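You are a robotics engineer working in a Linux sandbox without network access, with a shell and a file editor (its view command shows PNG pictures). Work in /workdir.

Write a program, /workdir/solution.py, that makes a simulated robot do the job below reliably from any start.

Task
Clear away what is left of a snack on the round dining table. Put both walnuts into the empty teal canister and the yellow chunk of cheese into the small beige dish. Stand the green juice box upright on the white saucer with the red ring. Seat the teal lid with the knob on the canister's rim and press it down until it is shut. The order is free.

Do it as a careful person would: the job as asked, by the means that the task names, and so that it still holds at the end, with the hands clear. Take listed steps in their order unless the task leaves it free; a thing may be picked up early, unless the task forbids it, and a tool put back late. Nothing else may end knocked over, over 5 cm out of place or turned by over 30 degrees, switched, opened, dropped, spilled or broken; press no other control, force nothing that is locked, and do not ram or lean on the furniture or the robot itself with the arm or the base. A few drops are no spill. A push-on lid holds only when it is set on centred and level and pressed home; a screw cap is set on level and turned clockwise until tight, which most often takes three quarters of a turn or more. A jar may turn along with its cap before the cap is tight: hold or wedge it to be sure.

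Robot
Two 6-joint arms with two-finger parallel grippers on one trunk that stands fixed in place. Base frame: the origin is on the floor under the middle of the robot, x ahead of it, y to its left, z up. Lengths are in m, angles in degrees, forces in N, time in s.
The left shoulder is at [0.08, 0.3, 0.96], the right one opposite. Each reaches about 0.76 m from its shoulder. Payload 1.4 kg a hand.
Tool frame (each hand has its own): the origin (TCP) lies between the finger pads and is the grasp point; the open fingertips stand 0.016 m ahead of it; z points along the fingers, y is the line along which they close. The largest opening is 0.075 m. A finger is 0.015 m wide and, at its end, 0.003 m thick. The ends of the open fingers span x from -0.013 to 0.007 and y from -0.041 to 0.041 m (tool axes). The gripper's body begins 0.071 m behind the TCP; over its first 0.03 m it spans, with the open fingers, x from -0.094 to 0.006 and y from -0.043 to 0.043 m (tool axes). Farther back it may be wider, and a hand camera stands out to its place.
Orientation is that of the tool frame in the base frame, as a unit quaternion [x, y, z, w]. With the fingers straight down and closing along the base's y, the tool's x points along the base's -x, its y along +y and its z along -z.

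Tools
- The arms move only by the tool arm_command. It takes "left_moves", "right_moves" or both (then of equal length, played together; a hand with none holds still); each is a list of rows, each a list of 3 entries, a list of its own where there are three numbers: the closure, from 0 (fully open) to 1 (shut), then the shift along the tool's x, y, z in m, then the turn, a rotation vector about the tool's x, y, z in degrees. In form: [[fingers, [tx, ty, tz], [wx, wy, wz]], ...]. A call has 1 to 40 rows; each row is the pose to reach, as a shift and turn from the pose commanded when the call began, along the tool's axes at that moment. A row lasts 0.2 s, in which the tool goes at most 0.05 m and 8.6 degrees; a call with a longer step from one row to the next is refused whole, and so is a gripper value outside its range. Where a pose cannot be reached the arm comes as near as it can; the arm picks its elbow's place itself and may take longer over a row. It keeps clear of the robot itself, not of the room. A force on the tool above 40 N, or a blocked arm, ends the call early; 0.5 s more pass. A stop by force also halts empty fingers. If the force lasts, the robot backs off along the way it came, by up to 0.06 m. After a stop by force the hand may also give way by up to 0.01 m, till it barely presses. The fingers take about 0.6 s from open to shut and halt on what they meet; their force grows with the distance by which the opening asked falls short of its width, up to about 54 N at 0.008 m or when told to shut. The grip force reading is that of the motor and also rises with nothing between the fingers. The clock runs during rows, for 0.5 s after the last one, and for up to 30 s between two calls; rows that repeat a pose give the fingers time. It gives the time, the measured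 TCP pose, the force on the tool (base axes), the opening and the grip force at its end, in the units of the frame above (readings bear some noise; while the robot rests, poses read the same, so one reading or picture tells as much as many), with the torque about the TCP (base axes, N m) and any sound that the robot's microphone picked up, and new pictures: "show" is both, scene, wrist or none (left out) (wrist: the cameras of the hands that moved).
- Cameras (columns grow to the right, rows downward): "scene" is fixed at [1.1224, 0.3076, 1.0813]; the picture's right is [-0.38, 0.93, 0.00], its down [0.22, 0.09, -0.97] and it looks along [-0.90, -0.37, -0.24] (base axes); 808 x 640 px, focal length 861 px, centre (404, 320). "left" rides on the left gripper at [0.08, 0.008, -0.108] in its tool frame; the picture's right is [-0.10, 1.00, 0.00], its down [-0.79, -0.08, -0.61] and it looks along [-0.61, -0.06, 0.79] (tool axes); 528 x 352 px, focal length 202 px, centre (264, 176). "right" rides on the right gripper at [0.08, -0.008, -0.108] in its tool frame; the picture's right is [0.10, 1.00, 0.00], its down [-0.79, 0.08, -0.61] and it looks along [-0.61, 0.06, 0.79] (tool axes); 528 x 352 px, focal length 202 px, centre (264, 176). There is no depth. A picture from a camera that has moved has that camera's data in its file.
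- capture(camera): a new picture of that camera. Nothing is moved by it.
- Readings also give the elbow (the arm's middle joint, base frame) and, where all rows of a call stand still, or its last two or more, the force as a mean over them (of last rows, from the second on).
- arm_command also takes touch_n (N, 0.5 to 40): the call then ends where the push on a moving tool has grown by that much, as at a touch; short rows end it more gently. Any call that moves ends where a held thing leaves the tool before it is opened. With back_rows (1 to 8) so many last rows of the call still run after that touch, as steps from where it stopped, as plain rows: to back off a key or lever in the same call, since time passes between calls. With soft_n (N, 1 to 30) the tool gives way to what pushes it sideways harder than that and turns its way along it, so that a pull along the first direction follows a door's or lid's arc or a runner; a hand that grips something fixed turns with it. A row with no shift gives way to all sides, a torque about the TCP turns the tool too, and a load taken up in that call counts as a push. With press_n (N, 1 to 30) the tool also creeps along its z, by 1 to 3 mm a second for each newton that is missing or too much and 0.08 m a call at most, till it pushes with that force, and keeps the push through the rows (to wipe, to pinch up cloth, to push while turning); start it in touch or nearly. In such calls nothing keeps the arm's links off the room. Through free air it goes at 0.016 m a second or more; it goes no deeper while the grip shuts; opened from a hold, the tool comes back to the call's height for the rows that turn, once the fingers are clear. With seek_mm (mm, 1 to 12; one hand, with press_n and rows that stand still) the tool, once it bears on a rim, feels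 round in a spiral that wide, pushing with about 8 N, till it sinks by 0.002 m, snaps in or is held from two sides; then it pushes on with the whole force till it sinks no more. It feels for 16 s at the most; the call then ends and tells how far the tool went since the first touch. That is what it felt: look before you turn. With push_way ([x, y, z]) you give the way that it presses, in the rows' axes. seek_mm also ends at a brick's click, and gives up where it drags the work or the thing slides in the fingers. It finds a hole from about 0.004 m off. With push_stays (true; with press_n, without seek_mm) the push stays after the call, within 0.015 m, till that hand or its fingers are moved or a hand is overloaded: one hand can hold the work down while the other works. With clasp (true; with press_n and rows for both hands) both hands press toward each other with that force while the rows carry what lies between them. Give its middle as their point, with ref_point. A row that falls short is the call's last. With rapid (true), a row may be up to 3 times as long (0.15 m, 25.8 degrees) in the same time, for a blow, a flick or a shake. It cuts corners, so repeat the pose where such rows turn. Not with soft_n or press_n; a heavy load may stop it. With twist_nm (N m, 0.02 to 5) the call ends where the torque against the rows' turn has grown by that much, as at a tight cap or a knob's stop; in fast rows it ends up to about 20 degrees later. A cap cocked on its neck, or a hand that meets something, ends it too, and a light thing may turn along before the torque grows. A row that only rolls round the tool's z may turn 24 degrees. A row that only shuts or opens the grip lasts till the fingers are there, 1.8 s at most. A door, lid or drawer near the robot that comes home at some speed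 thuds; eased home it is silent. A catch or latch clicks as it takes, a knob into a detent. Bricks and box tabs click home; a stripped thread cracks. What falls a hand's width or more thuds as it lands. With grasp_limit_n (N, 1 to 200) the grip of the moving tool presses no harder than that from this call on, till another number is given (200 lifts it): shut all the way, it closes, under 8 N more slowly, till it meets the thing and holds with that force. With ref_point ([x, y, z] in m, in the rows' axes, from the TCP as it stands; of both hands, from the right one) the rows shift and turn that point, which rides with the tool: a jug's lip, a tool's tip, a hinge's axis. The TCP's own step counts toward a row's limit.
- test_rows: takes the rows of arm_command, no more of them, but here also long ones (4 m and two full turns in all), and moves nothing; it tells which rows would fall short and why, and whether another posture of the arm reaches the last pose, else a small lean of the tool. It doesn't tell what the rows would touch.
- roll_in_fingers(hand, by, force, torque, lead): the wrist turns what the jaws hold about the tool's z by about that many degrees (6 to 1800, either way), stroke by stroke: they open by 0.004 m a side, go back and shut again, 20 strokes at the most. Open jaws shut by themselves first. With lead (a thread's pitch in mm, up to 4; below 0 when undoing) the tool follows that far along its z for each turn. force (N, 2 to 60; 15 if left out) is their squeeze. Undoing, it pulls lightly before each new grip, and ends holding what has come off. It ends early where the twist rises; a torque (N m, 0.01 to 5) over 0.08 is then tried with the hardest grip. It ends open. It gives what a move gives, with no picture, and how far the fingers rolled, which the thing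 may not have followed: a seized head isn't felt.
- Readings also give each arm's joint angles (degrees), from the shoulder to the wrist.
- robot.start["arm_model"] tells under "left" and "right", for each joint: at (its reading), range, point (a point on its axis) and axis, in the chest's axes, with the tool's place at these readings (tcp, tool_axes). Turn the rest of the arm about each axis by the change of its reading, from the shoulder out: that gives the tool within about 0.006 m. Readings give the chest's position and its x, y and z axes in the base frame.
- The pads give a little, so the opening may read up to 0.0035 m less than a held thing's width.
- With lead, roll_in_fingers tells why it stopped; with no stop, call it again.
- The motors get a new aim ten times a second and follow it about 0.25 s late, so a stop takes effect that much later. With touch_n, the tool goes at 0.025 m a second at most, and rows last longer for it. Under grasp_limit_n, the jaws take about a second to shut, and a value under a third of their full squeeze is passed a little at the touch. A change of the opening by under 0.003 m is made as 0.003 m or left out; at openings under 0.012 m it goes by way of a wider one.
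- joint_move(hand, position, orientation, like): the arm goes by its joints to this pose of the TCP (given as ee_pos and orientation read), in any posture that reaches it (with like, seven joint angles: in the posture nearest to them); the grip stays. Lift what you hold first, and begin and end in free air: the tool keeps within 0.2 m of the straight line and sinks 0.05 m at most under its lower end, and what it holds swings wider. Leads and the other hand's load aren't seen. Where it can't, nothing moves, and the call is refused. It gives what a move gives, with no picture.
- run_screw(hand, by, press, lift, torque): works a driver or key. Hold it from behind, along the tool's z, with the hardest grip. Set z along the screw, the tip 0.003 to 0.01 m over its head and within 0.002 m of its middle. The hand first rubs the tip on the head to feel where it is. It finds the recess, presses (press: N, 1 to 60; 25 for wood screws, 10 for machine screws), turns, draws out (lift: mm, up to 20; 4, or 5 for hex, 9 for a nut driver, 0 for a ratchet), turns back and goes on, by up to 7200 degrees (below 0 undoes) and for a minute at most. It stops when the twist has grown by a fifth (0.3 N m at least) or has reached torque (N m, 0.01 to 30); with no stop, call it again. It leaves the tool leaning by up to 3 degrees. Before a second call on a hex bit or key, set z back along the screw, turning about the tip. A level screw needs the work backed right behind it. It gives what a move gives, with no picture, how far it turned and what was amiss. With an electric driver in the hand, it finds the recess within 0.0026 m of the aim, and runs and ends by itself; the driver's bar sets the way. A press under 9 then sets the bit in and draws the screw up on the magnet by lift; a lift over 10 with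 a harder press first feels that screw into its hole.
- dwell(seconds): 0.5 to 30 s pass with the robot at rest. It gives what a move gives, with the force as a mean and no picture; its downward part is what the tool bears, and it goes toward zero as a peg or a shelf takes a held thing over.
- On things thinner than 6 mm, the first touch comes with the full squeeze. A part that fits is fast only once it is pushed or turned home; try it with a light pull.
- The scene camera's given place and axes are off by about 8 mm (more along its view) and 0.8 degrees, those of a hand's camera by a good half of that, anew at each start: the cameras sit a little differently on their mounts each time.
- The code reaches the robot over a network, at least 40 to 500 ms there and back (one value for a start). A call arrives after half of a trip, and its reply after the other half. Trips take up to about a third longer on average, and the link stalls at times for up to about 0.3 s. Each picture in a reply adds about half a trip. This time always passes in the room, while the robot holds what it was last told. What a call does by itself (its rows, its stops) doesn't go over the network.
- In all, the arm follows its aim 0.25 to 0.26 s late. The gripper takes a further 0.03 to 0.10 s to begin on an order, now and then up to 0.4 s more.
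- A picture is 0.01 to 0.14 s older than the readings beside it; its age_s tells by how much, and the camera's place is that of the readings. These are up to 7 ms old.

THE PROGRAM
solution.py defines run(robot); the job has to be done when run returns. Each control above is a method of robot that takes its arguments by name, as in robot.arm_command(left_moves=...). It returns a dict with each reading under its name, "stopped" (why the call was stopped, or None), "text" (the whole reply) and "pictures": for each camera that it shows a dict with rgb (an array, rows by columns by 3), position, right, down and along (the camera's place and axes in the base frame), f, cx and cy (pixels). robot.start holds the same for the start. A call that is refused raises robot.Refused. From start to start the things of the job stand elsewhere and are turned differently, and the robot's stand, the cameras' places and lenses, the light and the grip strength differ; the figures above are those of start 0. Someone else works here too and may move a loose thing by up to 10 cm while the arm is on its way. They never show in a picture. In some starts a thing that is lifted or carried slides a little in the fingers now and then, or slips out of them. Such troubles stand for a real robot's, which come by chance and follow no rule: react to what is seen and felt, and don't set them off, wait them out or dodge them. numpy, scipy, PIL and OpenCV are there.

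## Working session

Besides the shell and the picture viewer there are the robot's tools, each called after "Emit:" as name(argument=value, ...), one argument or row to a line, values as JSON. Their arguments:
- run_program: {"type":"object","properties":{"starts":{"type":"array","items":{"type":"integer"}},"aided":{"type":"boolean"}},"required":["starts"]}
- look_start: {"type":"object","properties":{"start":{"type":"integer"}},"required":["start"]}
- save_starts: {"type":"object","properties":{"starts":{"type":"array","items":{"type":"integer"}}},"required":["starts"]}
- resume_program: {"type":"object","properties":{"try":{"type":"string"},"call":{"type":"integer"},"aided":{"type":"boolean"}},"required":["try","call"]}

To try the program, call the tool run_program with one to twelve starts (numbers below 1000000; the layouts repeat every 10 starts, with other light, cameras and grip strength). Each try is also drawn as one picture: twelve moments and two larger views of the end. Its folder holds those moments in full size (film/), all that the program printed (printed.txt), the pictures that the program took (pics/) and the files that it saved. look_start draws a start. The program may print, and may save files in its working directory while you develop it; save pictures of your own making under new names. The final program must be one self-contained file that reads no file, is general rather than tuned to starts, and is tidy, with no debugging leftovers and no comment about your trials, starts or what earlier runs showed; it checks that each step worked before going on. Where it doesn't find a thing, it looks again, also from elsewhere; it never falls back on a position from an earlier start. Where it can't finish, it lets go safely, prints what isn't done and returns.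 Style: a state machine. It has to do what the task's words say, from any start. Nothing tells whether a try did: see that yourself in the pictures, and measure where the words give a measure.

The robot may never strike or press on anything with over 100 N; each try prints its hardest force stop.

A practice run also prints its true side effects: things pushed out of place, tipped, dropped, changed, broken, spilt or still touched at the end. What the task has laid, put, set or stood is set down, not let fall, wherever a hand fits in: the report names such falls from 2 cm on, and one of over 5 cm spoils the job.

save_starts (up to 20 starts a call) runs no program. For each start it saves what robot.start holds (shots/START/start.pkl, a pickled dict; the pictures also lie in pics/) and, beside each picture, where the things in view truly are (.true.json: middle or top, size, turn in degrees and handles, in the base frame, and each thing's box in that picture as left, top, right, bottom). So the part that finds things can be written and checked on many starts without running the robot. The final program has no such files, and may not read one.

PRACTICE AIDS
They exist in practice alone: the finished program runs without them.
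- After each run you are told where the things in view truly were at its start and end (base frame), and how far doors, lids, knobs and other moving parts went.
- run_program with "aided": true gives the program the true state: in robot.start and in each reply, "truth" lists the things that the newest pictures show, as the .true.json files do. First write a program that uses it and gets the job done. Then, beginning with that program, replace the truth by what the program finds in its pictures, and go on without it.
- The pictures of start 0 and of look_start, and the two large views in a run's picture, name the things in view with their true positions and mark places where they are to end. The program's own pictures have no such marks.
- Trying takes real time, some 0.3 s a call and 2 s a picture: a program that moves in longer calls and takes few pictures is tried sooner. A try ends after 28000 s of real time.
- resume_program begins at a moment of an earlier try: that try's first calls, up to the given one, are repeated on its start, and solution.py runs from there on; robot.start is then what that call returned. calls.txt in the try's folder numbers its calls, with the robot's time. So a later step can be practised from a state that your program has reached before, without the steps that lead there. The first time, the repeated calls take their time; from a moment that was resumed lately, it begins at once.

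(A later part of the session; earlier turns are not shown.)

```bash
cd /workdir; cat dev/src/30_arm.py dev/src/35_motion.py dev/src/40_world.py
```

```text
# -------------------------------------------------------------------- arms

JOINTS = [0, 1, 3, 4, 5, 6]     # the readings also list a joint that these arms lack
LINK_MASSES = (0.0, 1.2, 0.85, 0.45, 0.35, 0.6)
STIFFNESS = np.array([80, 65, 80, 11, 11, 11])     # N m per radian
FRICTION_LAG = np.radians([0.15, 0.55, 0.4, 0.32, 0.28, 0.3])
# An arm's errors: its base's pose, each joint's zero, gain and give under load, its camera's pose.
BASE, ZERO, GAIN, GIVE, MOUNT = (slice(6 * k, 6 * k + 6) for k in range(5))
ERROR_SPREAD = np.r_[[0.008] * 3, [0.008] * 3, [0.01, 0.02, 0.02, 0.04, 0.04, 0.04], [0.012] * 6,
                     [1e-5, 0.003, 0.003, 0.01, 0.01, 0.01], [0.006] * 3, [0.007] * 3]
# What that model leaves over in the hand's pose from one picture to the next.
WOBBLE_SPREAD = np.r_[[0.0008] * 3, [0.002] * 3]


class Chain:
    """Kinematics of one arm, as read and as it truly stands."""

    def __init__(self, start, side):
        model = start["arm_model"][side]
        chest = make_pose(start["chest position"], np.array(start["chest axes"]).T)
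        self.home = np.radians(np.array(model["at"])[JOINTS])
        self.limits = np.radians(np.array(model["range"])[JOINTS]).T
        self.pivots = transform(chest, np.array(model["point"])[JOINTS])
        self.axes = np.array(model["axis"])[JOINTS] @ chest[:3, :3].T
        self.axes /= np.linalg.norm(self.axes, axis=1, keepdims=True)
        self.home_tool = chest @ make_pose(model["tcp"], Rotation.from_matrix(np.array(model["tool_axes"]).T).as_matrix())
        self.errors = np.zeros(len(ERROR_SPREAD))
        self.payload = (0.0, np.zeros(3))       # mass, and its middle in the tool frame

    def forward(self, angles, base=np.eye(4)):
        """The tool's pose and the joints' pivots and axes."""
        rotation, shift = base[:3, :3], base[:3, 3]
        pivots, axes = np.empty((6, 3)), np.empty((6, 3))
        for k in range(6):
            pivots[k], axes[k] = rotation @ self.pivots[k] + shift, rotation @ self.axes[k]
            rotation = rotation @ turn(self.axes[k] * (angles[k] - self.home[k]))
            shift = pivots[k] - rotation @ self.pivots[k]
        return make_pose(shift, rotation) @ self.home_tool, pivots, axes

    def payload_torques(self, angles):
        mass, middle = self.payload
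        tool, pivots, axes = self.forward(angles)
        return (cross(transform(tool, middle) - pivots, -9.81 * mass * UP) * axes).sum(axis=1)

    def loads(self, angles):
        """Torque of the arm's and the payload's weight about each joint."""
        tool, pivots, axes = self.forward(angles)
        middles = (pivots + np.vstack([pivots[1:], tool[:3, 3]])) / 2
        middles = np.vstack([middles, transform(tool, self.payload[1])])
        masses = np.r_[LINK_MASSES, self.payload[0]][:, None]
        beyond = np.triu(np.ones((6, 7)))
        moments = beyond @ (masses * middles) - beyond @ masses * pivots
        return (cross(moments, -9.81 * UP) * axes).sum(axis=1)

    def true_forward(self, angles, loads=None):
        loads = self.loads(angles) if loads is None else loads
        shoulder = make_pose(self.pivots[0])
        base = nudged(shoulder, self.errors[BASE]) @ inverse(shoulder)
        errors = self.errors
        return self.forward(angles + errors[ZERO] + errors[GAIN] * (angles - self.home) + errors[GIVE] * loads, base)

    def solve(self, target, angles, true=True):
        """Joint angles near the given ones that bring the tool to a pose, or None."""
        last = np.inf
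        for _ in range(25):
            tool, pivots, axes = self.true_forward(angles) if true else self.forward(angles)
            error = step_between(tool, target) * [1, 1, 1, 0.2, 0.2, 0.2]
            size = np.linalg.norm(error)
            if size < 3e-5:
                return angles
            if size > 0.97 * last:
                break
            last = size
            slopes = np.c_[cross(axes, tool[:3, 3] - pivots), 0.2 * axes].T
            step = np.linalg.solve(slopes.T @ slopes + 2e-5 * np.eye(6), slopes.T @ error)
            angles = np.clip(angles + step * min(1.0, 0.5 / np.abs(step).max()), *self.limits)
        return None

    def guess(self, target):
        """A posture to start from when solving for a pose that is far from the present one."""
        bearing = np.arctan2(*(target[:3, 3] - self.pivots[0])[1::-1])
        return np.clip([-bearing, 0.8, 1.4, 0.6, np.pi / 2, wrapped(yaw_of(target) - bearing)], *self.limits)

    def room(self, angles):
        """How far the nearest joint is from its stop; a straight elbow counts as one."""
        return min((angles - self.limits[0] - [0, 0, 0.2, 0, 0.3, 0]).min(),
                   (self.limits[1] - angles - [0, 0, 0, 0, 0.3, 0]).min())


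class Stopped(Exception):
    """A move could not be made, or ended early."""


class Arm:
    """One arm with its gripper and camera."""

    def __init__(self, robot, side):
        self.robot, self.side = robot, side
        self.sign = 1 if side == "left" else -1
        self.chain = Chain(robot.start, side)
        self.closure = 0.0
        self.wobble = np.zeros(6)
        self.read(robot.start)
        self.command = None     # the pose last commanded, where it is known
        picture = robot.start["pictures"][side]
        axes = Rotation.from_matrix(np.c_[picture["right"], picture["down"], picture["along"]]).as_matrix()
        self.mount = inverse(self.chain.forward(self.angles)[0]) @ make_pose(picture["position"], axes)
        self.mount_information = np.diag(ERROR_SPREAD[MOUNT] ** -2)

    def error_information(self):
        information = np.diag(ERROR_SPREAD ** -2)
        information[MOUNT, MOUNT] = self.mount_information
        return information

    def read(self, reply):
        """Take over a reply's readings; the tool's position refines the rounded joint angles."""
        angles = np.radians(np.array(reply[f"{self.side}_joint angles"])[JOINTS])
        tool, pivots, axes = self.chain.forward(angles)
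        slopes = cross(axes, tool[:3, 3] - pivots).T
        miss = np.array(reply[f"{self.side}_ee_pos"]) - tool[:3, 3]
        self.angles = angles + slopes.T @ np.linalg.solve(slopes @ slopes.T + 0.03 * EYE, miss)
        self.gap = reply[f"{self.side}_finger_gap"]
        self.force = np.array(reply[f"{self.side}_force"])

    @property
    def tool(self):
        """The best estimate of where the tool truly is."""
        return shifted(self.chain.true_forward(self.angles)[0], self.wobble[:3])

    def solve(self, target, angles=None):
        return self.chain.solve(shifted(target, -self.wobble[:3]), self.angles if angles is None else angles)

    def send(self, rows, **options):
        try:
            reply = self.robot.arm_command(**{f"{self.side}_moves": rows}, **options)
        except self.robot.Refused as refusal:
            raise Stopped(str(refusal)) from refusal
        self.read(reply)
        return reply

    def jump(self, angles):
        """Go through free air to a posture, which also makes the commanded pose known."""
        pose = self.chain.forward(angles)[0]
        try:
            reply = self.robot.joint_move(
                hand=self.side, position=pose[:3, 3].tolist(),
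                orientation=Rotation.from_matrix(pose[:3, :3]).as_quat().tolist(),
                like=np.insert(np.degrees(angles), 2, 0.0).tolist())
        except self.robot.Refused as refusal:
            raise Stopped(str(refusal)) from refusal
        self.read(reply)
        self.command = None if reply["stopped"] else pose
        if reply["stopped"]:
            raise Stopped(reply["stopped"])

    def slide(self, shift, speed=0.015):
        """Shift the tool in base axes from wherever it is commanded; for leaving a contact."""
        local = self.tool[:3, :3].T @ shift
        count = int(np.ceil(np.linalg.norm(shift) / speed))
        self.command = None
        self.send([[self.closure, (local * k / count).tolist(), [0, 0, 0]] for k in range(1, count + 1)])

    def sag(self, angles):
        """By how much the payload makes the joints give."""
        return self.chain.payload_torques(angles) / STIFFNESS

    def follow(self, poses, **options):
        """Pass through true poses, one a row, leading each joint by what load and friction hold back."""
        if self.command is None:
            self.jump(self.angles)
        commanded = self.chain.solve(self.command, self.angles, true=False)
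        lead = np.zeros(6) if commanded is None else commanded - self.angles + self.sag(self.angles)
        angles, commands = self.angles, []
        for pose in poses:
            following = self.solve(pose, angles)
            if following is None:
                raise Stopped("out of reach")
            change = following - angles
            # A joint that lags by more than is usual keeps its lead for a short way.
            excess = np.clip(lead * np.sign(change) - FRICTION_LAG, 0, 3 * FRICTION_LAG)
            most = FRICTION_LAG + excess * np.exp(-np.abs(change) / 0.04)
            lead = np.clip(lead + np.sign(change) * np.maximum(np.abs(change) - 6e-4, 0) * 6, -most, most)
            commands.append(self.chain.forward(following + lead - self.sag(following))[0])
            angles = following
        for first in range(0, len(commands), 40):
            steps = [inverse(self.command) @ pose for pose in commands[first:first + 40]]
            reply = self.send([[self.closure, step[:3, 3].tolist(), np.degrees(turn_vector(step[:3, :3])).tolist()]
                               for step in steps], **options)
            self.command = None if reply["stopped"] else self.command @ steps[-1]
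            if reply["stopped"]:
                raise Stopped(reply["stopped"])

    def settle(self, target, tolerance):
        """Correct what is left between the tool and a pose close by."""
        for _ in range(6):
            miss = step_between(self.tool, target)
            if np.linalg.norm(miss[:3]) < tolerance and np.linalg.norm(miss[3:]) < 0.015:
                break
            self.follow([target])

    def set_fingers(self, gap, force=200.0, rows=1):
        """Move the fingers to an opening, pressing no harder than a force."""
        self.closure = float(np.clip(1 - gap / FULL_GAP, 0, 1))
        return self.send([[self.closure, [0, 0, 0], [0, 0, 0]]] * rows, grasp_limit_n=force)

    def photograph(self):
        """A picture taken at rest, and the arm's state for it."""
        self.read(self.robot.dwell(seconds=0.5))
        picture = self.robot.capture(camera=self.side)["pictures"][self.side]
        lens = Camera(None, picture["f"], np.array([picture["cx"], picture["cy"]]) - 0.5)
        return Shot(self, self.angles, self.chain.loads(self.angles), self.gap, lens), picture


# ------------------------------------------------------------- world model

@dataclass(eq=False)
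class Shot:
    """What is kept of a picture: the arm's reading and the edges of each body seen."""
    arm: object
    angles: np.ndarray
    loads: np.ndarray
    gap: float
    lens: Camera
    wobble: np.ndarray = field(default_factory=lambda: np.zeros(6))
    sightings: dict = field(default_factory=dict)

    def tool(self):
        return nudged(self.arm.chain.true_forward(self.angles, self.loads)[0], self.wobble)

    def view(self, picture):
        view = View(picture, self.camera()[0].pose)
        view.hide_hand(self.tool(), self.gap)
        return view

    def camera(self):
        """The camera, and how its pose changes with the arm's errors and with the wobble."""
        chain = self.arm.chain
        tool, pivots, axes = chain.true_forward(self.angles, self.loads)
        tool = nudged(tool, self.wobble)
        pose = tool @ nudged(self.arm.mount, chain.errors[MOUNT])

        def about(centre):
            return np.block([[EYE, cross(EYE, pose[:3, 3] - centre).T], [np.zeros((3, 3)), EYE]])

        joints = np.c_[cross(axes, pose[:3, 3] - pivots), axes].T
        slopes = np.hstack([about(pivots[0]), joints, joints * (self.angles - chain.home), joints * self.loads,
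                            np.kron(np.eye(2), tool[:3, :3]), about(tool[:3, 3])])
        return Camera(pose, self.lens.focal, self.lens.centre), slopes


class World:
    """Where the things are and how the arms err, adjusted together over all pictures."""

    def __init__(self, arms):
        self.arms = arms
        self.shots = []
        self.table = None
        self.things = []
        self.covariances = {}

    def all(self, kind):
        """The bodies of a kind, the best supported first."""
        return sorted((body for body in self.things if body.kind is kind), key=lambda body: -body.support)

    def one(self, kind):
        return next(iter(self.all(kind)), None)

    def credible(self):
        """The best bodies of each kind, and any other that several pictures have shown."""
        return [body for body in self.things
                if body.support > 1 or body in self.all(body.kind)[:2 if body.kind is WALNUT else 1]]

    def bearers(self, thing):
        """The saucer or dish that a thing is on or in, if any."""
        return [body for body in self.credible() if body.kind.floor and body is not thing
                and flat_distance(body.pose, thing.pose) < 0.8 * body.kind.radius]

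    def forget(self, body):
        self.things = [other for other in self.things if other is not body]

    def begin(self, photographs):
        """Go through the first pictures twice: to learn the arms' errors, then to find the things."""
        self.covariances = {arm: np.linalg.inv(arm.error_information()) for arm in self.arms}
        self.find_table([shot.view(picture) for shot, picture in photographs])
        for shot, picture in photographs:
            self.observe(shot, shot.view(picture), (CANISTER, LID, SAUCER, DISH))
        for shot, picture in photographs:
            self.shots.remove(shot)
            self.observe(shot, shot.view(picture))

    def find_table(self, views):
        """Place the table's disc where it covers the most wood and the least of anything else."""
        pixels = lattice((8, 8), np.array(views[0].open.shape[::-1]) - 8, 16)
        spots, votes = [], []
        for view in views:
            spots.append(view.on_plane(pixels, TABLE_Z)[:, :2])
            votes.append((view.sample(view.masks["wood"], pixels[None])[0] - 0.35)
                         * view.sample(view.open, pixels[None])[0])
        spots, votes = np.vstack(spots), np.concatenate(votes)
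        middle = max(lattice((0.5, -0.5), (1.1, 0.5), 0.0125),
                     key=lambda centre: votes[np.linalg.norm(spots - centre, axis=1) < TABLE_RADIUS].sum())
        self.table = standing(TABLE, on_table(*middle), 0.03)

    def aim(self, view, covariance):
        """Turn an uncertain camera until the known things fall on their colours."""
        probes = []
        for body in self.things:
            shape = body.kind.parts[0].points
            inner = shape.mean(axis=0) + 0.7 * (shape - shape.mean(axis=0))[::max(1, len(shape) // 16)]
            probes.append((transform(body.pose, inner), body.kind.fill, 1.0))
        for extra, worth in ((-0.015, 3.0), (0.015, -3.0)):
            probes.append((transform(self.table.pose, lathe([(TABLE_RADIUS + extra, 0)], 90)), "wood", worth))
        expected, generator = view.pose, np.random.default_rng(0)

        def agreement(step):
            view.pose = nudged(expected, step)
            return sum(worth * view.sample(view.masks[colour], view.project(points)[0][None]).mean()
                       for points, colour, worth in probes)

        best = np.zeros(6)
        for scale in (1.0, 0.5, 0.25, 0.12):
            steps = best + scale * generator.multivariate_normal(np.zeros(6), covariance, 200)
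            best = max([best, *steps], key=agreement)
        return nudged(expected, best)

    def observe(self, shot, view, kinds=KINDS):
        """Take in a picture; return the things that it shows."""
        camera, slopes = shot.camera()
        covariance = (slopes[:, :-6] @ self.covariances[shot.arm] @ slopes[:, :-6].T
                      + slopes[:, -6:] @ np.diag(4 * WOBBLE_SPREAD ** 2) @ slopes[:, -6:].T)
        view.pose = camera.pose
        blur = view.focal * np.sqrt(np.diag(covariance)[3:].max())
        if blur > 3:
            view.pose = self.aim(view, covariance)
        known = [self.table] + [body for body in self.things if view.likeness(body.kind, body.pose) > 0.3]
        trials = [Body(body.kind, body.pose, np.minimum(body.spread, [0.002] * 3 + [0.1] * 3)) for body in known]
        view.align(trials, 11 if blur > 1.5 else 4, covariance)

        trials = dict(zip(known, trials))
        seen, open_before = {self.table: trials[self.table]}, view.open.copy()
        for kind in kinds:
            seen.update({body: trials[body] for body in self.all(kind)
                         if body in trials and view.confirms(trials[body])})
            self.search(kind, view, seen)
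            self.review(kind, view, seen)
            for body in self.all(kind):
                self.claim(view, body)
        view.open = open_before
        if blur > 3:
            view.align(list(seen.values()), 7, covariance)
        shot.sightings = {body: view.match(trial, 2) for body, trial in seen.items()}
        self.shots.append(shot)
        self.adjust(view.focal * 0.01 if blur > 3 else 1.0)
        view.pose = shot.camera()[0].pose
        return [body for body in seen if body is not self.table]

    @staticmethod
    def claim(view, body):
        """Keep a known thing's pixels from being taken for another thing."""
        for part in body.kind.parts:
            area = view.area(transform(body.pose, part.points), 2)
            if body.kind is not JUICE and part is body.kind.parts[0]:
                area &= view.masks[body.kind.fill] > 0
            view.open[area] = 0

    def search(self, kind, view, seen):
        """Find things of a kind afresh; add the new ones, and move known ones that fit much better there."""
        for pose in view.candidates(kind, self.table)[:4]:
            floors = [bearer.kind.floor for bearer in self.bearers(Body(kind, pose, None))] if kind.grip else []
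            body = view.fit_standing(kind, shifted(pose, UP * max(floors, default=0.0)))
            if not view.confirms(body, strict=True) or self.is_impossible(body, seen):
                continue
            old = next((old for old in self.all(kind) if flat_distance(old.pose, body.pose) < 1.5 * kind.radius), None)
            if old is None:
                body.support = 0
                self.things.append(body)
            elif (view.coverage(kind, body.pose)[0] > 0.8
                  and view.agreement(body) > 1.3 * max(view.agreement(seen.get(old, old)), 0) + 6):
                self.relocate(old, body.pose)
            else:
                continue
            seen[old or body] = standing(kind, body.pose, 0.01)

    def relocate(self, body, pose):
        """Give a body a new pose; earlier pictures keep a copy at the old one."""
        former = replace(body)
        for shot in self.shots:
            if body in shot.sightings:
                shot.sightings[former] = shot.sightings.pop(body)
        body.pose = body.anchor = pose

    def review(self, kind, view, seen):
        """Count the picture for or against each body of a kind, and drop those that are not there."""
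        for body in self.all(kind):
            if body in seen:
                body.support = min(body.support + 1, 8)
            elif view.shows_bare_table(body):
                body.support = 0
            elif view.coverage(kind, body.pose)[0] > 0.85:
                body.support -= 1
            if body.support <= 0:
                self.forget(body)

    def is_impossible(self, body, seen):
        """Whether a body would stand off the table or inside another that the picture shows."""
        others = [other for other in seen if other.kind not in (TABLE, body.kind)
                  and not (other.kind.floor and body.kind.grip or other.kind.grip and body.kind.floor)]
        return (flat_distance(body.pose, self.table.pose) > TABLE_RADIUS - 0.5 * body.kind.radius
                or any(flat_distance(body.pose, other.pose) < 0.7 * (body.kind.radius + other.kind.radius)
                       for other in others))

    def adjust(self, slack):
        """Least squares for the arms' errors, each shot's wobble and all bodies' poses."""
        bodies = list(dict.fromkeys(body for shot in self.shots for body in shot.sightings))
        columns, size = {}, 0
        for owner in [*self.arms, *self.shots, *bodies]:
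            width = len(ERROR_SPREAD) if owner in self.arms else 6
            columns[owner], size = np.arange(size, size + width), size + width
        for width in (4 * slack, 2 * slack, slack, 0.0, 0.0):
            normal, gradient = np.zeros((size, size)), np.zeros(size)
            priors = [(arm, arm.error_information(), arm.chain.errors) for arm in self.arms]
            priors += [(shot, np.diag(WOBBLE_SPREAD ** -2), shot.wobble) for shot in self.shots]
            priors += [(body, body.information(), step_between(body.anchor, body.pose)) for body in bodies]
            for owner, information, offset in priors:
                normal[np.ix_(columns[owner], columns[owner])] = information
                gradient[columns[owner]] = information @ offset
            for shot in self.shots:
                camera, slopes = shot.camera()
                for body, edges in shot.sightings.items():
                    error, weight, by_camera, by_body = edges.errors(camera, body.pose, width)
                    accumulate(normal, gradient, np.r_[columns[shot.arm], columns[shot], columns[body]],
                               np.c_[by_camera @ slopes, by_body], error, weight)
            step = -np.linalg.solve(normal, gradient)
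            for arm in self.arms:
                arm.chain.errors += step[columns[arm]]
            for shot in self.shots:
                shot.wobble += step[columns[shot]]
            for body in bodies:
                body.pose = nudged(body.pose, step[columns[body]])
        # With the table held, the covariance tells how well a picture can be foreseen.
        normal[columns[self.table], columns[self.table]] += 1e6
        covariance = np.linalg.inv(normal)
        self.covariances = {arm: covariance[np.ix_(columns[arm], columns[arm])] for arm in self.arms}
```

```bash
cd /workdir; cat dev/src/50_plan.py
```

```text
# ---------------------------------------------------------------- planning

WANTED_CLEARANCE = 0.03
LEAST_CLEARANCE = 0.005
LEAST_ROOM = 0.06
LIFT = 0.03
TILTS = np.radians([0, 10, 18, 25, 32, 39, 45])
YAWS = np.radians(np.arange(-180, 180, 15))


@dataclass
class Load:
    """A thing in the fingers, with its pose in the tool frame."""
    kind: Kind
    grip: np.ndarray
    width: float


@dataclass
class Approach:
    """The last stretch to a place where the fingers shut or open."""
    hover: np.ndarray
    goal: np.ndarray
    angles: np.ndarray      # the arm's posture at the hover pose
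    gap: float
    cost: float


@dataclass
class Plan:
    arm: Arm
    thing: Body
    pick: Approach
    width: float
    cost: float
    stopover: Body = None   # a free place on the table, where no arm reaches the destination in one go


class Obstacles:
    """The things on the table, as prisms to keep clear of."""

    def __init__(self, bodies):
        self.prisms = np.array([(*body.pose[:3, 3], yaw_of(body.pose), *solid)
                                for body in bodies for solid in body.kind.solids]).reshape(-1, 8)

    def distance(self, points, radii=0.0):
        x, y, z, yaw, length, width, rounding, height = self.prisms.T[..., None]
        dx, dy = points[:, 0] - x, points[:, 1] - y
        along = np.abs(dx * np.cos(yaw) + dy * np.sin(yaw)) - length
        across = np.abs(dy * np.cos(yaw) - dx * np.sin(yaw)) - width
        aside = np.hypot(np.maximum(along, 0), np.maximum(across, 0)) - rounding
        above = points[:, 2] - z - height
        outside = np.hypot(np.maximum(aside, 0), np.maximum(above, 0))
        return (outside + np.minimum(np.maximum(aside, above), 0) - radii).min(initial=1.0)


def distance_within(vessel, points):
    """How far points that reach into a round vessel stay from its wall and rim."""
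    inward = vessel.kind.radius - 0.002 - np.linalg.norm(points[:, :2] - vessel.pose[:2, 3], axis=1)
    above = points[:, 2] - vessel.pose[2, 3] - vessel.kind.height
    return np.where(above > 0, np.hypot(above, np.maximum(inward, 0)), inward).min()


def both_fingers(gap):
    return np.vstack([finger_points(round(gap, 3), sign) for sign in (1, -1)])


def grip_pose(thing, tool):
    """The tool, turned as it is, with its pads at the place where a thing is taken."""
    level = (tool[:3, :3] @ PAD_MIDDLE) * [1, 1, 0]
    return make_pose(transform(thing.pose, np.array(thing.kind.grip[0])) - level, tool[:3, :3])


@cache
def dip(tilt):
    """How far ahead of the canister's middle and how deep the tilted fingers safely reach into it."""
    canister, fingers = standing(CANISTER, make_pose(-UP * CANISTER.height)), both_fingers(0.045)
    for depth in (0.03, 0.025, 0.02, 0.015, 0.01, 0.005):
        room, ahead = max((distance_within(canister, transform(tool_pose([ahead, 0, -depth], 0, tilt), fingers)), ahead)
                          for ahead in np.linspace(-0.012, 0.012, 7))
        if room > 0.009:
            break
    return ahead, depth


class Planner:
    """Chooses arms, grips and routes that are in reach and keep clear of all things."""

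    def __init__(self, world):
        self.world = world

    def others(self, *left_out):
        return Obstacles([body for body in self.world.credible() if body not in left_out])

    def clearance(self, arm, tool, angles, gap, obstacles, load=None, vessel=None):
        """Least distance of arm, hand and load from the obstacles; fingers may enter the vessel."""
        pivots = arm.chain.forward(angles)[1]
        links = np.vstack([np.linspace(a, b, 6) for a, b in pairwise(pivots[2:])])
        bulk = np.vstack([transform(tool, HAND_BALLS[:, :3]), links])
        radii = np.r_[HAND_BALLS[:, 3], np.full(len(links), 0.045)]
        fingers = transform(tool, both_fingers(gap))
        distances = [obstacles.distance(bulk, radii), obstacles.distance(fingers),
                     (bulk[:, 2] - radii).min() - TABLE_Z]
        if load:
            points = load.kind.points()
            distances.append(obstacles.distance(transform(tool @ load.grip, points[::1 + len(points) // 100])))
        if vessel:
            distances += [Obstacles([vessel]).distance(bulk, radii), 2 * distance_within(vessel, fingers)]
        return min(distances)

    def approach(self, arm, hover, goal, gap, obstacles, load=None, vessel=None):
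        """The approach from hover to goal, or None where it is out of reach or too tight."""
        angles, room, clearance = arm.chain.guess(goal), np.inf, WANTED_CLEARANCE
        for share in np.linspace(0, 1, 4):
            tool = nudged(goal, share * step_between(goal, hover))
            angles = arm.chain.solve(tool, angles)
            if angles is None:
                return None
            room = min(room, arm.chain.room(angles))
            clearance = min(clearance, self.clearance(arm, tool, angles, gap, obstacles, load, vessel))
            if room < LEAST_ROOM or clearance < LEAST_CLEARANCE:
                return None
        cost = 0.02 / clearance + 0.12 / min(room, 0.6) + 0.15 * (angles[5] ** 2 + (angles[4] - np.pi / 2) ** 2)
        return Approach(hover, goal, angles, gap, cost)

    @staticmethod
    def grips(thing):
        """Headings of the hand that suit a thing, each with the width gripped and a cost."""
        _, along_x, along_y = thing.kind.grip
        if thing.kind is LID:
            return [(yaw, along_y, 0.0) for yaw in YAWS]
        turns = YAWS if thing.kind is WALNUT else YAWS[::6]
        return [(yaw_of(thing.pose) + yaw, np.hypot(along_x * np.sin(yaw), along_y * np.cos(yaw)),
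                 0.4 * np.sin(yaw) ** 2 + 0.4 * np.sin(2 * yaw) ** 2) for yaw in turns]

    def picks(self, arm, thing, original):
        """Ways for an arm to take a thing, each with the load that it gives, best first."""
        obstacles = self.others(original, *self.world.bearers(thing))
        point = transform(thing.pose, np.array(thing.kind.grip[0]))
        bearing = np.arctan2(*(point - arm.chain.pivots[0])[1::-1])
        rise = thing.pose[2, 3] + thing.kind.height + 0.035 - point[2]
        found = []
        for (yaw, width, cost), tilt in product(self.grips(thing), TILTS):
            if abs(wrapped(yaw - bearing)) > np.radians(110):
                continue
            goal, gap = grip_pose(thing, tool_pose(point, yaw, tilt)), min(width + 0.026, FULL_GAP)
            for back in (0.0, 0.03):
                hover = shifted(goal, UP * rise - back * heading(yaw))
                pick = self.approach(arm, hover, goal, gap, obstacles)
                if pick:
                    pick.cost += cost + 2 * (tilt - 0.25) ** 2 + 3 * back
                    found.append((pick, Load(thing.kind, inverse(goal) @ thing.pose, width)))
        return sorted(found, key=lambda entry: entry[0].cost)

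    @staticmethod
    def release_poses(load, destination):
        """Hover and goal poses of the tool that put a load at its destination, each with a cost."""
        middle, rim = destination.pose[:3, 3], destination.kind.height
        if load.kind is WALNUT and destination.kind is CANISTER:
            for yaw, tilt in product(YAWS, TILTS[1:6]):
                ahead, depth = dip(tilt)
                goal = tool_pose(middle + UP * (rim - depth) + ahead * heading(yaw), yaw, tilt)
                yield shifted(goal, UP * (depth + 0.042)), goal, 20 * (0.03 - depth)
            return
        height = LID_SEAT if destination.kind is CANISTER else destination.kind.floor
        for yaw in YAWS:
            goal = on_table(*middle[:2], yaw) @ make_pose(UP * height) @ inverse(load.grip)
            yield shifted(goal, UP * (rim - height + 0.022)), goal, 0.0

    def placings(self, arm, load, destination, moved=None):
        """Ways for an arm to put down a load, best first."""
        obstacles = self.others(moved, destination)
        bearing = np.arctan2(*(destination.pose[:3, 3] - arm.chain.pivots[0])[1::-1])
        vessel = destination if destination.kind in (CANISTER, DISH) and load.kind is not LID else None
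        found = []
        for hover, goal, cost in self.release_poses(load, destination):
            if abs(wrapped(yaw_of(goal) - bearing)) < np.radians(100):
                place = self.approach(arm, hover, goal, load.width + 0.008, obstacles, load, vessel)
                if place:
                    place.cost += cost
                    found.append(place)
        return sorted(found, key=lambda place: place.cost)

    def placing(self, arm, load, destination):
        """The best way to put down a load to which there is a route from where the arm is, or None."""
        return next((place for place in self.placings(arm, load, destination)[:6]
                     if self.route(arm, arm.tool, arm.angles, place.hover, arm.gap, load)), None)

    def plan(self, thing, destination, original=None):
        """The best way to bring a thing to a destination with one grip, or None.

        The thing may be an imagined copy of an original that stands elsewhere.
        """
        best, original = None, original or thing
        for arm in self.world.arms:
            placings = {}
            for pick, load in self.picks(arm, thing, original):
                if best and pick.cost + 0.8 > best.cost:
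                    break
                tilt = 0 if destination.kind is CANISTER and thing.kind is WALNUT else round(lean_of(pick.goal), 2)
                if tilt not in placings:
                    placings[tilt] = self.placings(arm, load, destination, original)
                for place in placings[tilt][:2]:
                    if best and pick.cost + place.cost >= best.cost:
                        break
                    lifted = shifted(pick.hover, pick.goal[:3, 3] - pick.hover[:3, 3] + UP * LIFT)
                    if self.route(arm, lifted, pick.angles, place.hover, load.width, load, [original]):
                        best = Plan(arm, thing, pick, load.width, pick.cost + place.cost)
        return best

    def free_places(self, thing, near):
        """Places on the table with room for a thing and a hand, those near a point first."""
        obstacles, table = self.others(thing), self.world.table
        rated = []
        for x, y in lattice((0.3, -0.45), (0.6, 0.45), 0.03):
            spot = standing(SPOT, on_table(x, y))
            room = min(obstacles.distance(spot.pose[None, :3, 3]),
                       TABLE_RADIUS - 0.02 - flat_distance(spot.pose, table.pose)) - thing.kind.radius
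            if room > 0.02:
                rated.append((np.linalg.norm(spot.pose[:2, 3] - near[:2]) - 3 * min(room, 0.07), spot))
        return [spot for _, spot in sorted(rated, key=lambda entry: entry[0])]

    def plan_by_stopover(self, thing, destination):
        """A way to a free place from which a second grip reaches the destination, or None."""
        between = (thing.pose[:3, 3] + destination.pose[:3, 3]) / 2 * [0.85, 0.5, 1]
        for spot in self.free_places(thing, between)[:24:3]:
            plan = self.plan(thing, spot)
            if plan and self.plan(replace(thing, pose=shifted(thing.pose, spot.pose[:3, 3] - thing.pose[:3, 3])),
                                  destination, thing):
                return replace(plan, stopover=spot)
        return None

    def route(self, arm, start, angles, end, gap, load=None, left_out=()):
        """Waypoints from one pose to another, as low as the things in between allow, or None."""
        obstacles = self.others(*left_out)
        best, best_margin = None, -np.inf
        end_angles = arm.chain.solve(end, arm.chain.guess(end))
        if end_angles is None:
            return None
        ends = [(tool[:3, 3], self.clearance(arm, tool, posture, gap, obstacles, load))
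                for tool, posture in ((start, angles), (end, end_angles))]

        def margin(waypoints):
            """By how much the clearance at worst falls short of what is wanted there."""
            posture, worst = angles, 0.0
            for a, b in pairwise(waypoints):
                step = step_between(a, b)
                count = 1 + int(max(np.linalg.norm(step[:3]) / 0.02, np.linalg.norm(step[3:]) / 0.15))
                for k in range(1, count + 1):
                    tool = nudged(a, step * k / count)
                    posture = arm.chain.solve(tool, posture)
                    if posture is None or arm.chain.room(posture) < min(0.0, arm.chain.room(angles)):
                        return -np.inf
                    clearance = self.clearance(arm, tool, posture, gap, obstacles, load)
                    wanted = min(WANTED_CLEARANCE, *(there + 0.2 * np.linalg.norm(tool[:3, 3] - place) - 0.002
                                                     for place, there in ends))
                    worst = min(worst, clearance - wanted)
                    if worst <= best_margin or clearance < min(LEAST_CLEARANCE, wanted):
                        return -np.inf
            return worst

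        def raised(pose, height, back):
            inward = (arm.chain.pivots[0] - pose[:3, 3]) * [1, 1, 0]
            return shifted(pose, UP * max(0.0, height - pose[2, 3]) + back * inward / np.linalg.norm(inward))

        lowest = min(start[2, 3], end[2, 3]) if load else TABLE_Z + 0.18
        for height in np.arange(lowest, TABLE_Z + 0.28, 0.025):
            for first, last in ((0, 0), (0.05, 0), (0, 0.05), (0.05, 0.05), (0.11, 0.11)):
                waypoints = [start, raised(start, height, first), raised(end, height, last), end]
                worst = margin(waypoints)
                if worst > best_margin:
                    best, best_margin = waypoints, worst
                if best_margin >= 0:
                    return best
        return best
```

```bash
cd /workdir; cat dev/src/60_task.py dev/debug.py dev/lib.py
```

```text
# ----------------------------------------------------------- state machine

# Places from which the left hand views the table (x, y, z, yaw, tilt); mirrored for the right one.
OUTLOOKS = ((0.33, 0.38, 0.98, -40, 5), (0.27, 0.30, 0.98, 0, 0), (0.30, 0.12, 0.98, -45, 0),
            (0.30, 0.10, 0.98, 5, 8), (0.38, 0.16, 0.96, -65, 10), (0.42, 0.14, 0.97, -15, 12),
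            (0.44, 0.24, 0.97, 15, 15))
PARKING = (0.26, 0.48, 1.0, 40, 6)
MOST_TRIES = 6
MOST_SETBACKS = 4
MOST_SURVEYS = 6
MOST_STEPS = 200


class State(Enum):
    CALIBRATE = auto()
    SURVEY = auto()
    CHOOSE = auto()
    APPROACH = auto()
    GRASP = auto()
    CARRY = auto()
    SET_DOWN = auto()
    PRESS = auto()
    CHECK = auto()
    RECOVER = auto()
    FINISH = auto()


def station(arm, place):
    x, y, z, yaw, tilt = place
    return tool_pose([x, arm.sign * y, z], arm.sign * np.radians(yaw), np.radians(tilt))


class Task:
    def __init__(self, robot):
        self.robot = robot
        self.arms = [Arm(robot, side) for side in ("left", "right")]
        self.world = World(self.arms)
        self.planner = Planner(self.world)
        self.plan = self.load = self.destination = self.place = self.placed = None
        self.walnuts_in = 0
        self.lid_shut = False
        self.tries = dict.fromkeys(DESTINATIONS, 0)
        self.surveys = self.setbacks = 0

    def run(self):
        state = State.CALIBRATE
        for _ in range(MOST_STEPS):
            try:
                state = getattr(self, state.name.lower())()
            except Stopped as reason:
                print(f"{state.name}: {reason}")
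                state = State.RECOVER
            if state is State.FINISH:
                break
        self.finish()

    # Looking and moving

    def load_of(self, arm):
        return self.load if self.load and arm is self.plan.arm else None

    def look(self, arm):
        """Take a picture into the world model; return the things that it shows."""
        shot, picture = arm.photograph()
        view = shot.view(picture)
        if self.load_of(arm):
            view.hide(self.fit_load(view, shot.tool()), 4)
        seen = self.world.observe(shot, view)
        arm.wobble = shot.wobble.copy()
        return seen

    def fit_load(self, view, tool):
        """Find how the held thing now sits in the fingers."""
        kind, spread = self.load.kind, np.array([0.02, 0.002, 0.01, 0.03, 0.25, 0.05])
        before, after = (Body(kind, tool @ self.load.grip, spread, tool[:3, :3]) for _ in range(2))
        view.align([after], 16)
        if view.confirms(after) and view.agreement(after) > 1.2 * view.agreement(before) + 4:
            self.load.grip = inverse(tool) @ after.pose
            return after
        return before

    def travel(self, arm, goal):
        """Move clear of all things to a pose."""
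        load = self.load_of(arm)
        waypoints = self.planner.route(arm, arm.tool, arm.angles, goal, arm.gap, load)
        if waypoints is None:
            raise Stopped("no clear route")
        arm.follow([pose for a, b in pairwise(waypoints) for pose in line(a, b, 0.025 if load else 0.04)])

    def rise(self, arm, height):
        """Bring the tool up to a height, drawing it back where it would not reach."""
        start = arm.tool
        for back in (0.0, 0.3, 0.7):
            goal = shifted(start, (UP - back * heading(yaw_of(start))) * max(height - start[2, 3], 0.0))
            angles = arm.solve(goal)
            if angles is not None and arm.chain.room(angles) > 0:
                break
        arm.follow(line(start, goal, 0.012))

    def seek(self, arm, kind, place):
        """Look for a thing round a place from a few other sides; return whether one was seen."""
        bearing = np.arctan2(*(place - arm.chain.pivots[0])[1::-1])
        for back, side, height in ((0.07, 0.0, 0.2), (0.1, 0.6, 0.18), (0.1, -0.6, 0.18), (0.16, 0.0, 0.2)):
            point = place * [1, 1, 0] + UP * (TABLE_Z + height) - back * heading(bearing + side)
            views = [tool_pose(point, bearing + side, tilt) for tilt in TILTS[:5]]
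            if self.load_of(arm):
                views = [make_pose(point, turn(UP * (bearing + side - yaw_of(arm.tool))) @ arm.tool[:3, :3])]
            for view in views:
                if self.planner.route(arm, arm.tool, arm.angles, view, arm.gap, self.load_of(arm)):
                    self.travel(arm, view)
                    if any(body.kind is kind for body in self.look(arm)):
                        return True
                    break
        return False

    def visit(self, arm, place):
        """Bring an empty hand to a place high over the table."""
        goal = station(arm, place)
        if arm.tool[2, 3] < TABLE_Z + 0.2:
            self.travel(arm, station(arm, OUTLOOKS[1]))
        if np.linalg.norm(step_between(arm.tool, goal)[:3]) > 0.02:
            arm.jump(arm.solve(goal, arm.chain.guess(goal)))

    def other(self, arm):
        return self.arms[arm is self.arms[0]]

    # What is left to do

    def is_placed(self, body):
        return any(bearer.kind is DESTINATIONS[body.kind] for bearer in self.world.bearers(body))

    def undone(self):
        done = {WALNUT: self.walnuts_in >= 2, LID: self.lid_shut,
                **{kind: any(map(self.is_placed, self.world.all(kind))) for kind in (CHEESE, JUICE)}}
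        return [kind for kind in DESTINATIONS if not done[kind]]

    def missing(self):
        """Kinds of things that are still needed and have not been found."""
        needed = {needed for kind in self.undone() for needed in (kind, DESTINATIONS[kind])}
        return [kind for kind in needed if len(self.world.all(kind)) < (2 - self.walnuts_in if kind is WALNUT else 1)]

    # States

    def calibrate(self):
        """View the table with both hands; find the cameras, the arms' errors and the things."""
        for arm in self.arms:
            arm.slide(UP * 0.08, 0.03)
        self.visit(self.arms[1], PARKING)
        photographs = []
        for arm in self.arms:
            own = []
            for place in OUTLOOKS:
                self.visit(arm, place)
                own.append(arm.photograph())
            self.visit(arm, PARKING)
            arm.mount, arm.mount_information = locate_camera([picture for _, picture in own], arm.mount)
            photographs += own
        self.world.begin(photographs)
        return State.CHOOSE

    def survey(self):
        """Look again from several places, a little different each time, until nothing is missing."""
        self.surveys += 1
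        generator = np.random.default_rng(self.surveys)
        for arm in self.arms:
            self.visit(self.other(arm), PARKING)
            arm.set_fingers(FULL_GAP)
            for place in OUTLOOKS:
                self.visit(arm, place + generator.uniform(-1, 1, 5) * [0.015, 0.03, 0.005, 15, 0])
                self.look(arm)
                if not self.missing():
                    return State.CHOOSE
        return State.CHOOSE

    def choose(self):
        """Pick the job that is easiest now. The lid waits until the rest is done or given up."""
        kinds = [kind for kind in self.undone() if self.tries[kind] < MOST_TRIES * (2 if kind is WALNUT else 1)]
        for group in ([kind for kind in kinds if kind is not LID], [kind for kind in kinds if kind is LID]):
            jobs = [(thing, self.world.one(DESTINATIONS[thing.kind])) for thing in self.world.credible()
                    if thing.kind in group and self.world.one(DESTINATIONS[thing.kind])]
            for method in (self.planner.plan, self.planner.plan_by_stopover):
                plans = [plan for job in jobs if (plan := method(*job))]
                if plans:
                    self.plan, self.setbacks = min(plans, key=lambda plan: plan.cost), 0
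                    return State.APPROACH
            if group and self.surveys < MOST_SURVEYS:
                return State.SURVEY
        return State.FINISH

    def approach(self):
        """Hover over the thing and see whether all is still as planned."""
        arm, thing, pick = self.plan.arm, self.plan.thing, self.plan.pick
        planned = thing.pose.copy()
        self.visit(self.other(arm), PARKING)
        arm.set_fingers(pick.gap)
        self.travel(arm, pick.hover)
        if thing not in self.look(arm):
            self.world.forget(thing)
            if thing.kind in self.missing():
                self.seek(arm, thing.kind, planned[:3, 3])
            return State.CHOOSE
        change = step_between(planned, thing.pose)
        turned = thing.kind is not WALNUT and abs(wrapped(change[5], np.pi)) > 0.08
        obstacles = self.planner.others(thing, *self.world.bearers(thing))
        if (np.linalg.norm(change[:2]) > 0.008 or turned
                or not self.planner.approach(arm, pick.hover, grip_pose(thing, pick.goal), pick.gap, obstacles)):
            return State.CHOOSE
        return State.GRASP

    def grasp(self):
        """Go down round the thing, look once more, shut the fingers and lift it."""
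        arm, thing, pick = self.plan.arm, self.plan.thing, self.plan.pick
        self.tries[thing.kind] += 1
        goal = grip_pose(thing, pick.goal)
        arm.follow(line(arm.tool, shifted(goal, UP * 0.002), 0.012))
        self.look(arm)
        if thing not in self.world.things or flat_distance(goal, grip_pose(thing, goal)) > 0.008:
            raise Stopped(f"the {thing.kind.name} has moved")
        arm.settle(grip_pose(thing, goal), 0.002)
        grip = inverse(arm.tool) @ thing.pose
        grip[1, 3] = 0.0
        arm.set_fingers(0.0, thing.kind.squeeze, 3)
        if abs(arm.gap - self.plan.width) > 0.008:
            raise Stopped(f"the fingers did not close on the {thing.kind.name}")
        self.take(Load(thing.kind, grip, arm.gap))
        self.world.forget(thing)
        arm.follow(line(arm.tool, shifted(arm.tool, UP * LIFT), 0.01))
        self.look(arm)
        return State.CARRY

    def take(self, load):
        self.load = load
        self.plan.arm.chain.payload = ((load.kind.mass, transform(load.grip, UP * load.kind.height / 2)) if load
                                       else (0.0, np.zeros(3)))

    def is_holding(self):
        return self.load is not None and abs(self.plan.arm.gap - self.load.width) < 0.008

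    def carry(self):
        """Bring the load over its destination and see whether that is still there."""
        arm = self.plan.arm
        if not self.is_holding():
            raise Stopped(f"the {self.load.kind.name} has slipped out")
        self.destination = self.plan.stopover or self.world.one(DESTINATIONS[self.load.kind])
        self.place = self.destination and self.planner.placing(arm, self.load, self.destination)
        if not self.place:
            if self.plan.stopover and self.setbacks > MOST_SETBACKS:
                return State.FINISH
            self.choose_stopover()
            raise Stopped("no way to the destination")
        planned = self.destination.pose.copy()
        self.travel(arm, self.place.hover)
        if self.destination not in self.look(arm) and not self.plan.stopover:
            self.world.forget(self.destination)
            if self.destination.kind in self.missing():
                self.seek(arm, self.destination.kind, planned[:3, 3])
            raise Stopped(f"the {self.destination.kind.name} is not where it was")
        if flat_distance(planned, self.destination.pose) > 0.008:
            raise Stopped(f"the {self.destination.kind.name} has moved")
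        return State.SET_DOWN

    def choose_stopover(self):
        arm = self.plan.arm
        held = Body(self.load.kind, arm.tool @ self.load.grip, None)
        self.plan.stopover = next((spot for spot in self.planner.free_places(held, arm.tool[:3, 3])[:30]
                                   if self.planner.placing(arm, self.load, spot)), None)

    def release_pose(self):
        """Where the tool has to be, as load and destination were last seen."""
        poses = self.planner.release_poses(self.load, self.destination)
        return min((goal for _, goal, _ in poses), key=lambda goal: np.linalg.norm(step_between(goal, self.place.goal)))

    def set_down(self):
        """Line the load up just over its destination, lower it and let go."""
        arm, above = self.plan.arm, self.place.hover[2, 3] - self.place.goal[2, 3] - 0.008
        for _ in range(2 if self.load.kind is LID else 1):
            arm.follow(line(arm.tool, shifted(self.release_pose(), UP * above), 0.01))
            self.look(arm)
        if not self.is_holding():
            raise Stopped(f"the {self.load.kind.name} has slipped out")
        if not (self.plan.stopover or self.destination in self.world.things):
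            raise Stopped(f"the {self.destination.kind.name} is not where it was")
        goal = self.release_pose()
        arm.settle(shifted(goal, UP * above), 0.001 if self.load.kind is LID else 0.0025)
        if self.load.kind is LID and not self.plan.stopover:
            return State.PRESS
        arm.follow(line(arm.tool, goal, 0.008))
        if arm.tool[2, 3] > goal[2, 3] + 0.002 and arm.force[2] < 4:
            arm.follow([goal])
        self.let_go()
        return State.CHECK

    def let_go(self):
        """Open the fingers a little and take the hand up off the thing."""
        arm, load = self.plan.arm, self.load
        self.placed = Body(load.kind, arm.tool @ load.grip, np.array([0.01, 0.01, 0.003, 0.1, 0.1, 0.3]))
        arm.set_fingers(load.width + 0.012, rows=2)
        self.take(None)
        if load.kind is WALNUT and not self.plan.stopover:
            self.walnuts_in += 1
            self.placed = None
        else:
            self.world.things.append(self.placed)
        top = TABLE_Z + self.destination.kind.height
        self.rise(arm, max(top, self.placed.pose[2, 3] + load.kind.height if self.placed else 0.0) + 0.035)

    def press(self):
        arm = self.plan.arm
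        goal = self.release_pose()
        arm.follow(line(arm.tool, shifted(goal, UP * 0.012), 0.006))
        print("lid", ((arm.tool @ self.load.grip)[:3, 3] - self.destination.pose[:3, 3]) * 1e3)
        reply = arm.send([[arm.closure, [0, 0, 0], [0, 0, 0]]] * 15, press_n=28, push_way=(arm.tool[:3, :3].T @ -UP).tolist())
        print(reply["text"])
        arm.command = None
        self.look(arm)
        print("lid", ((arm.tool @ self.load.grip)[:3, 3] - self.destination.pose[:3, 3]) * 1e3)
        self.let_go()
        self.lid_shut = True
        return State.CHECK

    def check(self):
        """See that the thing is where it was put."""
        arm, placed = self.plan.arm, self.placed
        seen = self.look(arm)
        if placed and placed not in seen and not self.seek(arm, placed.kind, placed.pose[:3, 3]):
            self.world.forget(placed)
        elif placed:
            placed.support += 4
        return State.CHOOSE

    def recover(self):
        """Get clear after a move that failed, and go on from what the hand then holds."""
        self.setbacks += 1
        if self.plan is None:
            return State.FINISH
        arm = self.plan.arm
        if self.is_holding():
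            arm.slide(UP * 0.01)
            if self.setbacks > MOST_SETBACKS and not self.plan.stopover:
                self.choose_stopover()
            return State.CARRY
        lost = self.load
        self.take(None)
        arm.set_fingers(max(arm.gap, self.plan.pick.gap))
        arm.slide(UP * 0.03)
        self.look(arm)
        if lost and lost.kind in self.missing():
            self.seek(arm, lost.kind, arm.tool[:3, 3])
        return State.CHOOSE

    def finish(self):
        for arm in self.arms:
            self.visit(arm, PARKING)
        for kind in self.undone():
            print(f"Not done: the {kind.name}")


def run(robot):
    Task(robot).run()


# ======================= development wrapper (not part of the program)
import pickle, time, traceback
np.set_printoptions(precision=1, suppress=True, linewidth=200)
_NAMES={'walnut':'walnut','canister':'canister','cheese':'cheese chunk','dish':'nut dish','juice box':'juice box','saucer':'saucer','lid':'lid','doily':'starched lace doily'}
class Recorder:
    def __init__(self, robot):
        self._robot, self.start, self.Refused, self.log, self.truth = robot, robot.start, robot.Refused, [], None
    def __getattr__(self, name):
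        def call(**kw):
            try: r = getattr(self._robot, name)(**kw)
            except self.Refused as e:
                self.log.append((name, kw, str(e))); print('   REFUSED', name, e); raise
            keep = dict(r); keep['pictures'] = {k: dict(v, rgb=cv2.imencode('.png', v['rgb'])[1]) for k, v in (r.get('pictures') or {}).items()}
            self.log.append((name, kw, keep))
            if r.get('truth'): self.truth = r['truth']
            if r.get('stopped'): print('   stopped', len(self.log), r['stopped'])
            extra = [l for l in r['text'].split('\n') if not l.startswith(('time_s','left_','right_','chest')) and 'joints allow' not in l] if name != 'capture' else []
            if extra: print('   text', len(self.log), extra)
            return r
        return call
def _draw(view, bodies, shot, held=None):
    im = np.ascontiguousarray(np.clip(view.rgb,0,255).astype(np.uint8)[...,::-1]); im = cv2.resize(im,None,fx=2,fy=2,interpolation=cv2.INTER_CUBIC)
    pt = lambda u: tuple(np.round((np.clip(u,-999,999)+0.5)*2-0.5).astype(int).tolist())
    for b in bodies + ([held] if held else []):
        for p in b.kind.parts:
            for u in view.outline(transform(b.pose,p.points),120)[1]:
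                cv2.circle(im, pt(u), 1, (255,0,0) if b is held else (0,0,255) if b in shot.sightings else (255,0,255), -1)
    return im
def _report(bodies, truth):
    out = []
    for b in bodies:
        c = [t for t in truth or [] if t['name']==_NAMES.get(b.kind.name) and t['size'][0]>0.029]
        if not c: out.append(f'{b.kind.name}@{b.pose[0,3]:.3f},{b.pose[1,3]:.3f}' + (f',{np.degrees(yaw_of(b.pose)):.0f}°' if b.kind.period else '')); continue
        mid = transform(b.pose, UP*b.kind.height/2)
        t = min(c, key=lambda t: np.linalg.norm(np.array(t['centre'][:2])-mid[:2])); d = (mid-t['centre'])*1e3
        out.append(f"{b.kind.name}({d[0]:.1f},{d[1]:.1f}" + (f",{np.degrees(wrapped(yaw_of(b.pose)-np.radians(t['yaw']),np.pi)):.0f}°" if b.kind.period else '') + ')')
    return ' '.join(out)
def _wrap_state(name):
    old = getattr(Task, name)
    def new(self):
        t = time.process_time(); n = len(self.robot.log)
        print(f'== {name} (call {n})')
        r = old(self)
        if name == 'calibrate': print('  ', _report(self.world.things, self.robot.start.get('truth')))
        if name == 'choose' and self.plan:
            p = self.plan; print(f'   {p.thing.kind.name} {p.thing.pose[:2,3]*100} {p.arm.side} yaw {np.degrees(yaw_of(p.pick.goal)):.0f} tilt {180-np.degrees(lean_of(p.pick.goal)):.0f} cost {p.cost:.2f} {time.process_time()-t:.1f}s')
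        return r
    setattr(Task, name, new)
for _s in State: _wrap_state(_s.name.lower())
_observe = World.observe; _count = [0]; _held = [None]; SAVE = [True]
def _obs(self, shot, view, *a):
    seen = _observe(self, shot, view, *a)
    if not a:
        if SAVE[0]: cv2.imwrite(f'o{_count[0]:03d}.jpg', _draw(view, self.things+[self.table], shot, _held[0]), [1, 85])
        if _count[0] >= 2*len(OUTLOOKS): print(f'   o{_count[0]:03d} {shot.arm.side} wob {shot.wobble[:3]*1e3}', _report(seen, shot.arm.robot.truth))
        _count[0] += 1; _held[0] = None
    return seen
World.observe = _obs
_fit = Task.fit_load
def _fit_load(self, view, tool):
    before = self.load.grip; b = _fit(self, view, tool); _held[0] = b; d = step_between(before, self.load.grip)
    print(f'   held {"same" if before is self.load.grip else "fit"} d {d[:3]*1e3} {np.degrees(d[3:])} lean {np.degrees(lean_of(b.pose)):.1f} z {(b.pose[2,3]-TABLE_Z)*1e3:.1f} gap {self.plan.arm.gap*1e3:.1f}', _report([b], self.robot.truth), [(t['foot_top_z'],t['tilt']) for t in self.robot.truth or [] if t['name']==_NAMES.get(b.kind.name) and t['size'][0]>.029])
    return b
Task.fit_load = _fit_load
_follow = Arm.follow
def _fol(self, poses, **kw):
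    _follow(self, poses, **kw); d = step_between(poses[-1], self.tool)
    print(f'      follow {len(poses)} err {d[:3]*1e3} {np.degrees(np.linalg.norm(d[3:])):.1f}° F {self.force}')
Arm.follow = _fol
def run(robot):
    r = Recorder(robot)
    try: Task(r).run()
    except Exception: traceback.print_exc(file=__import__('sys').stdout)
    finally: pickle.dump((r.start, r.log), open('log.pkl', 'wb'))
"""import the program's source as a module"""
import glob, sys, types
def load(extra=()):
    src='\n'.join(open(f).read() for f in sorted(glob.glob('/workdir/dev/src/*.py')))
    open('/tmp/sol_all.py','w').write(src)
    sys.path.insert(0,'/tmp')
    import importlib
    if 'sol_all' in sys.modules: del sys.modules['sol_all']
    sys.dont_write_bytecode=True
    return importlib.import_module('sol_all')
```

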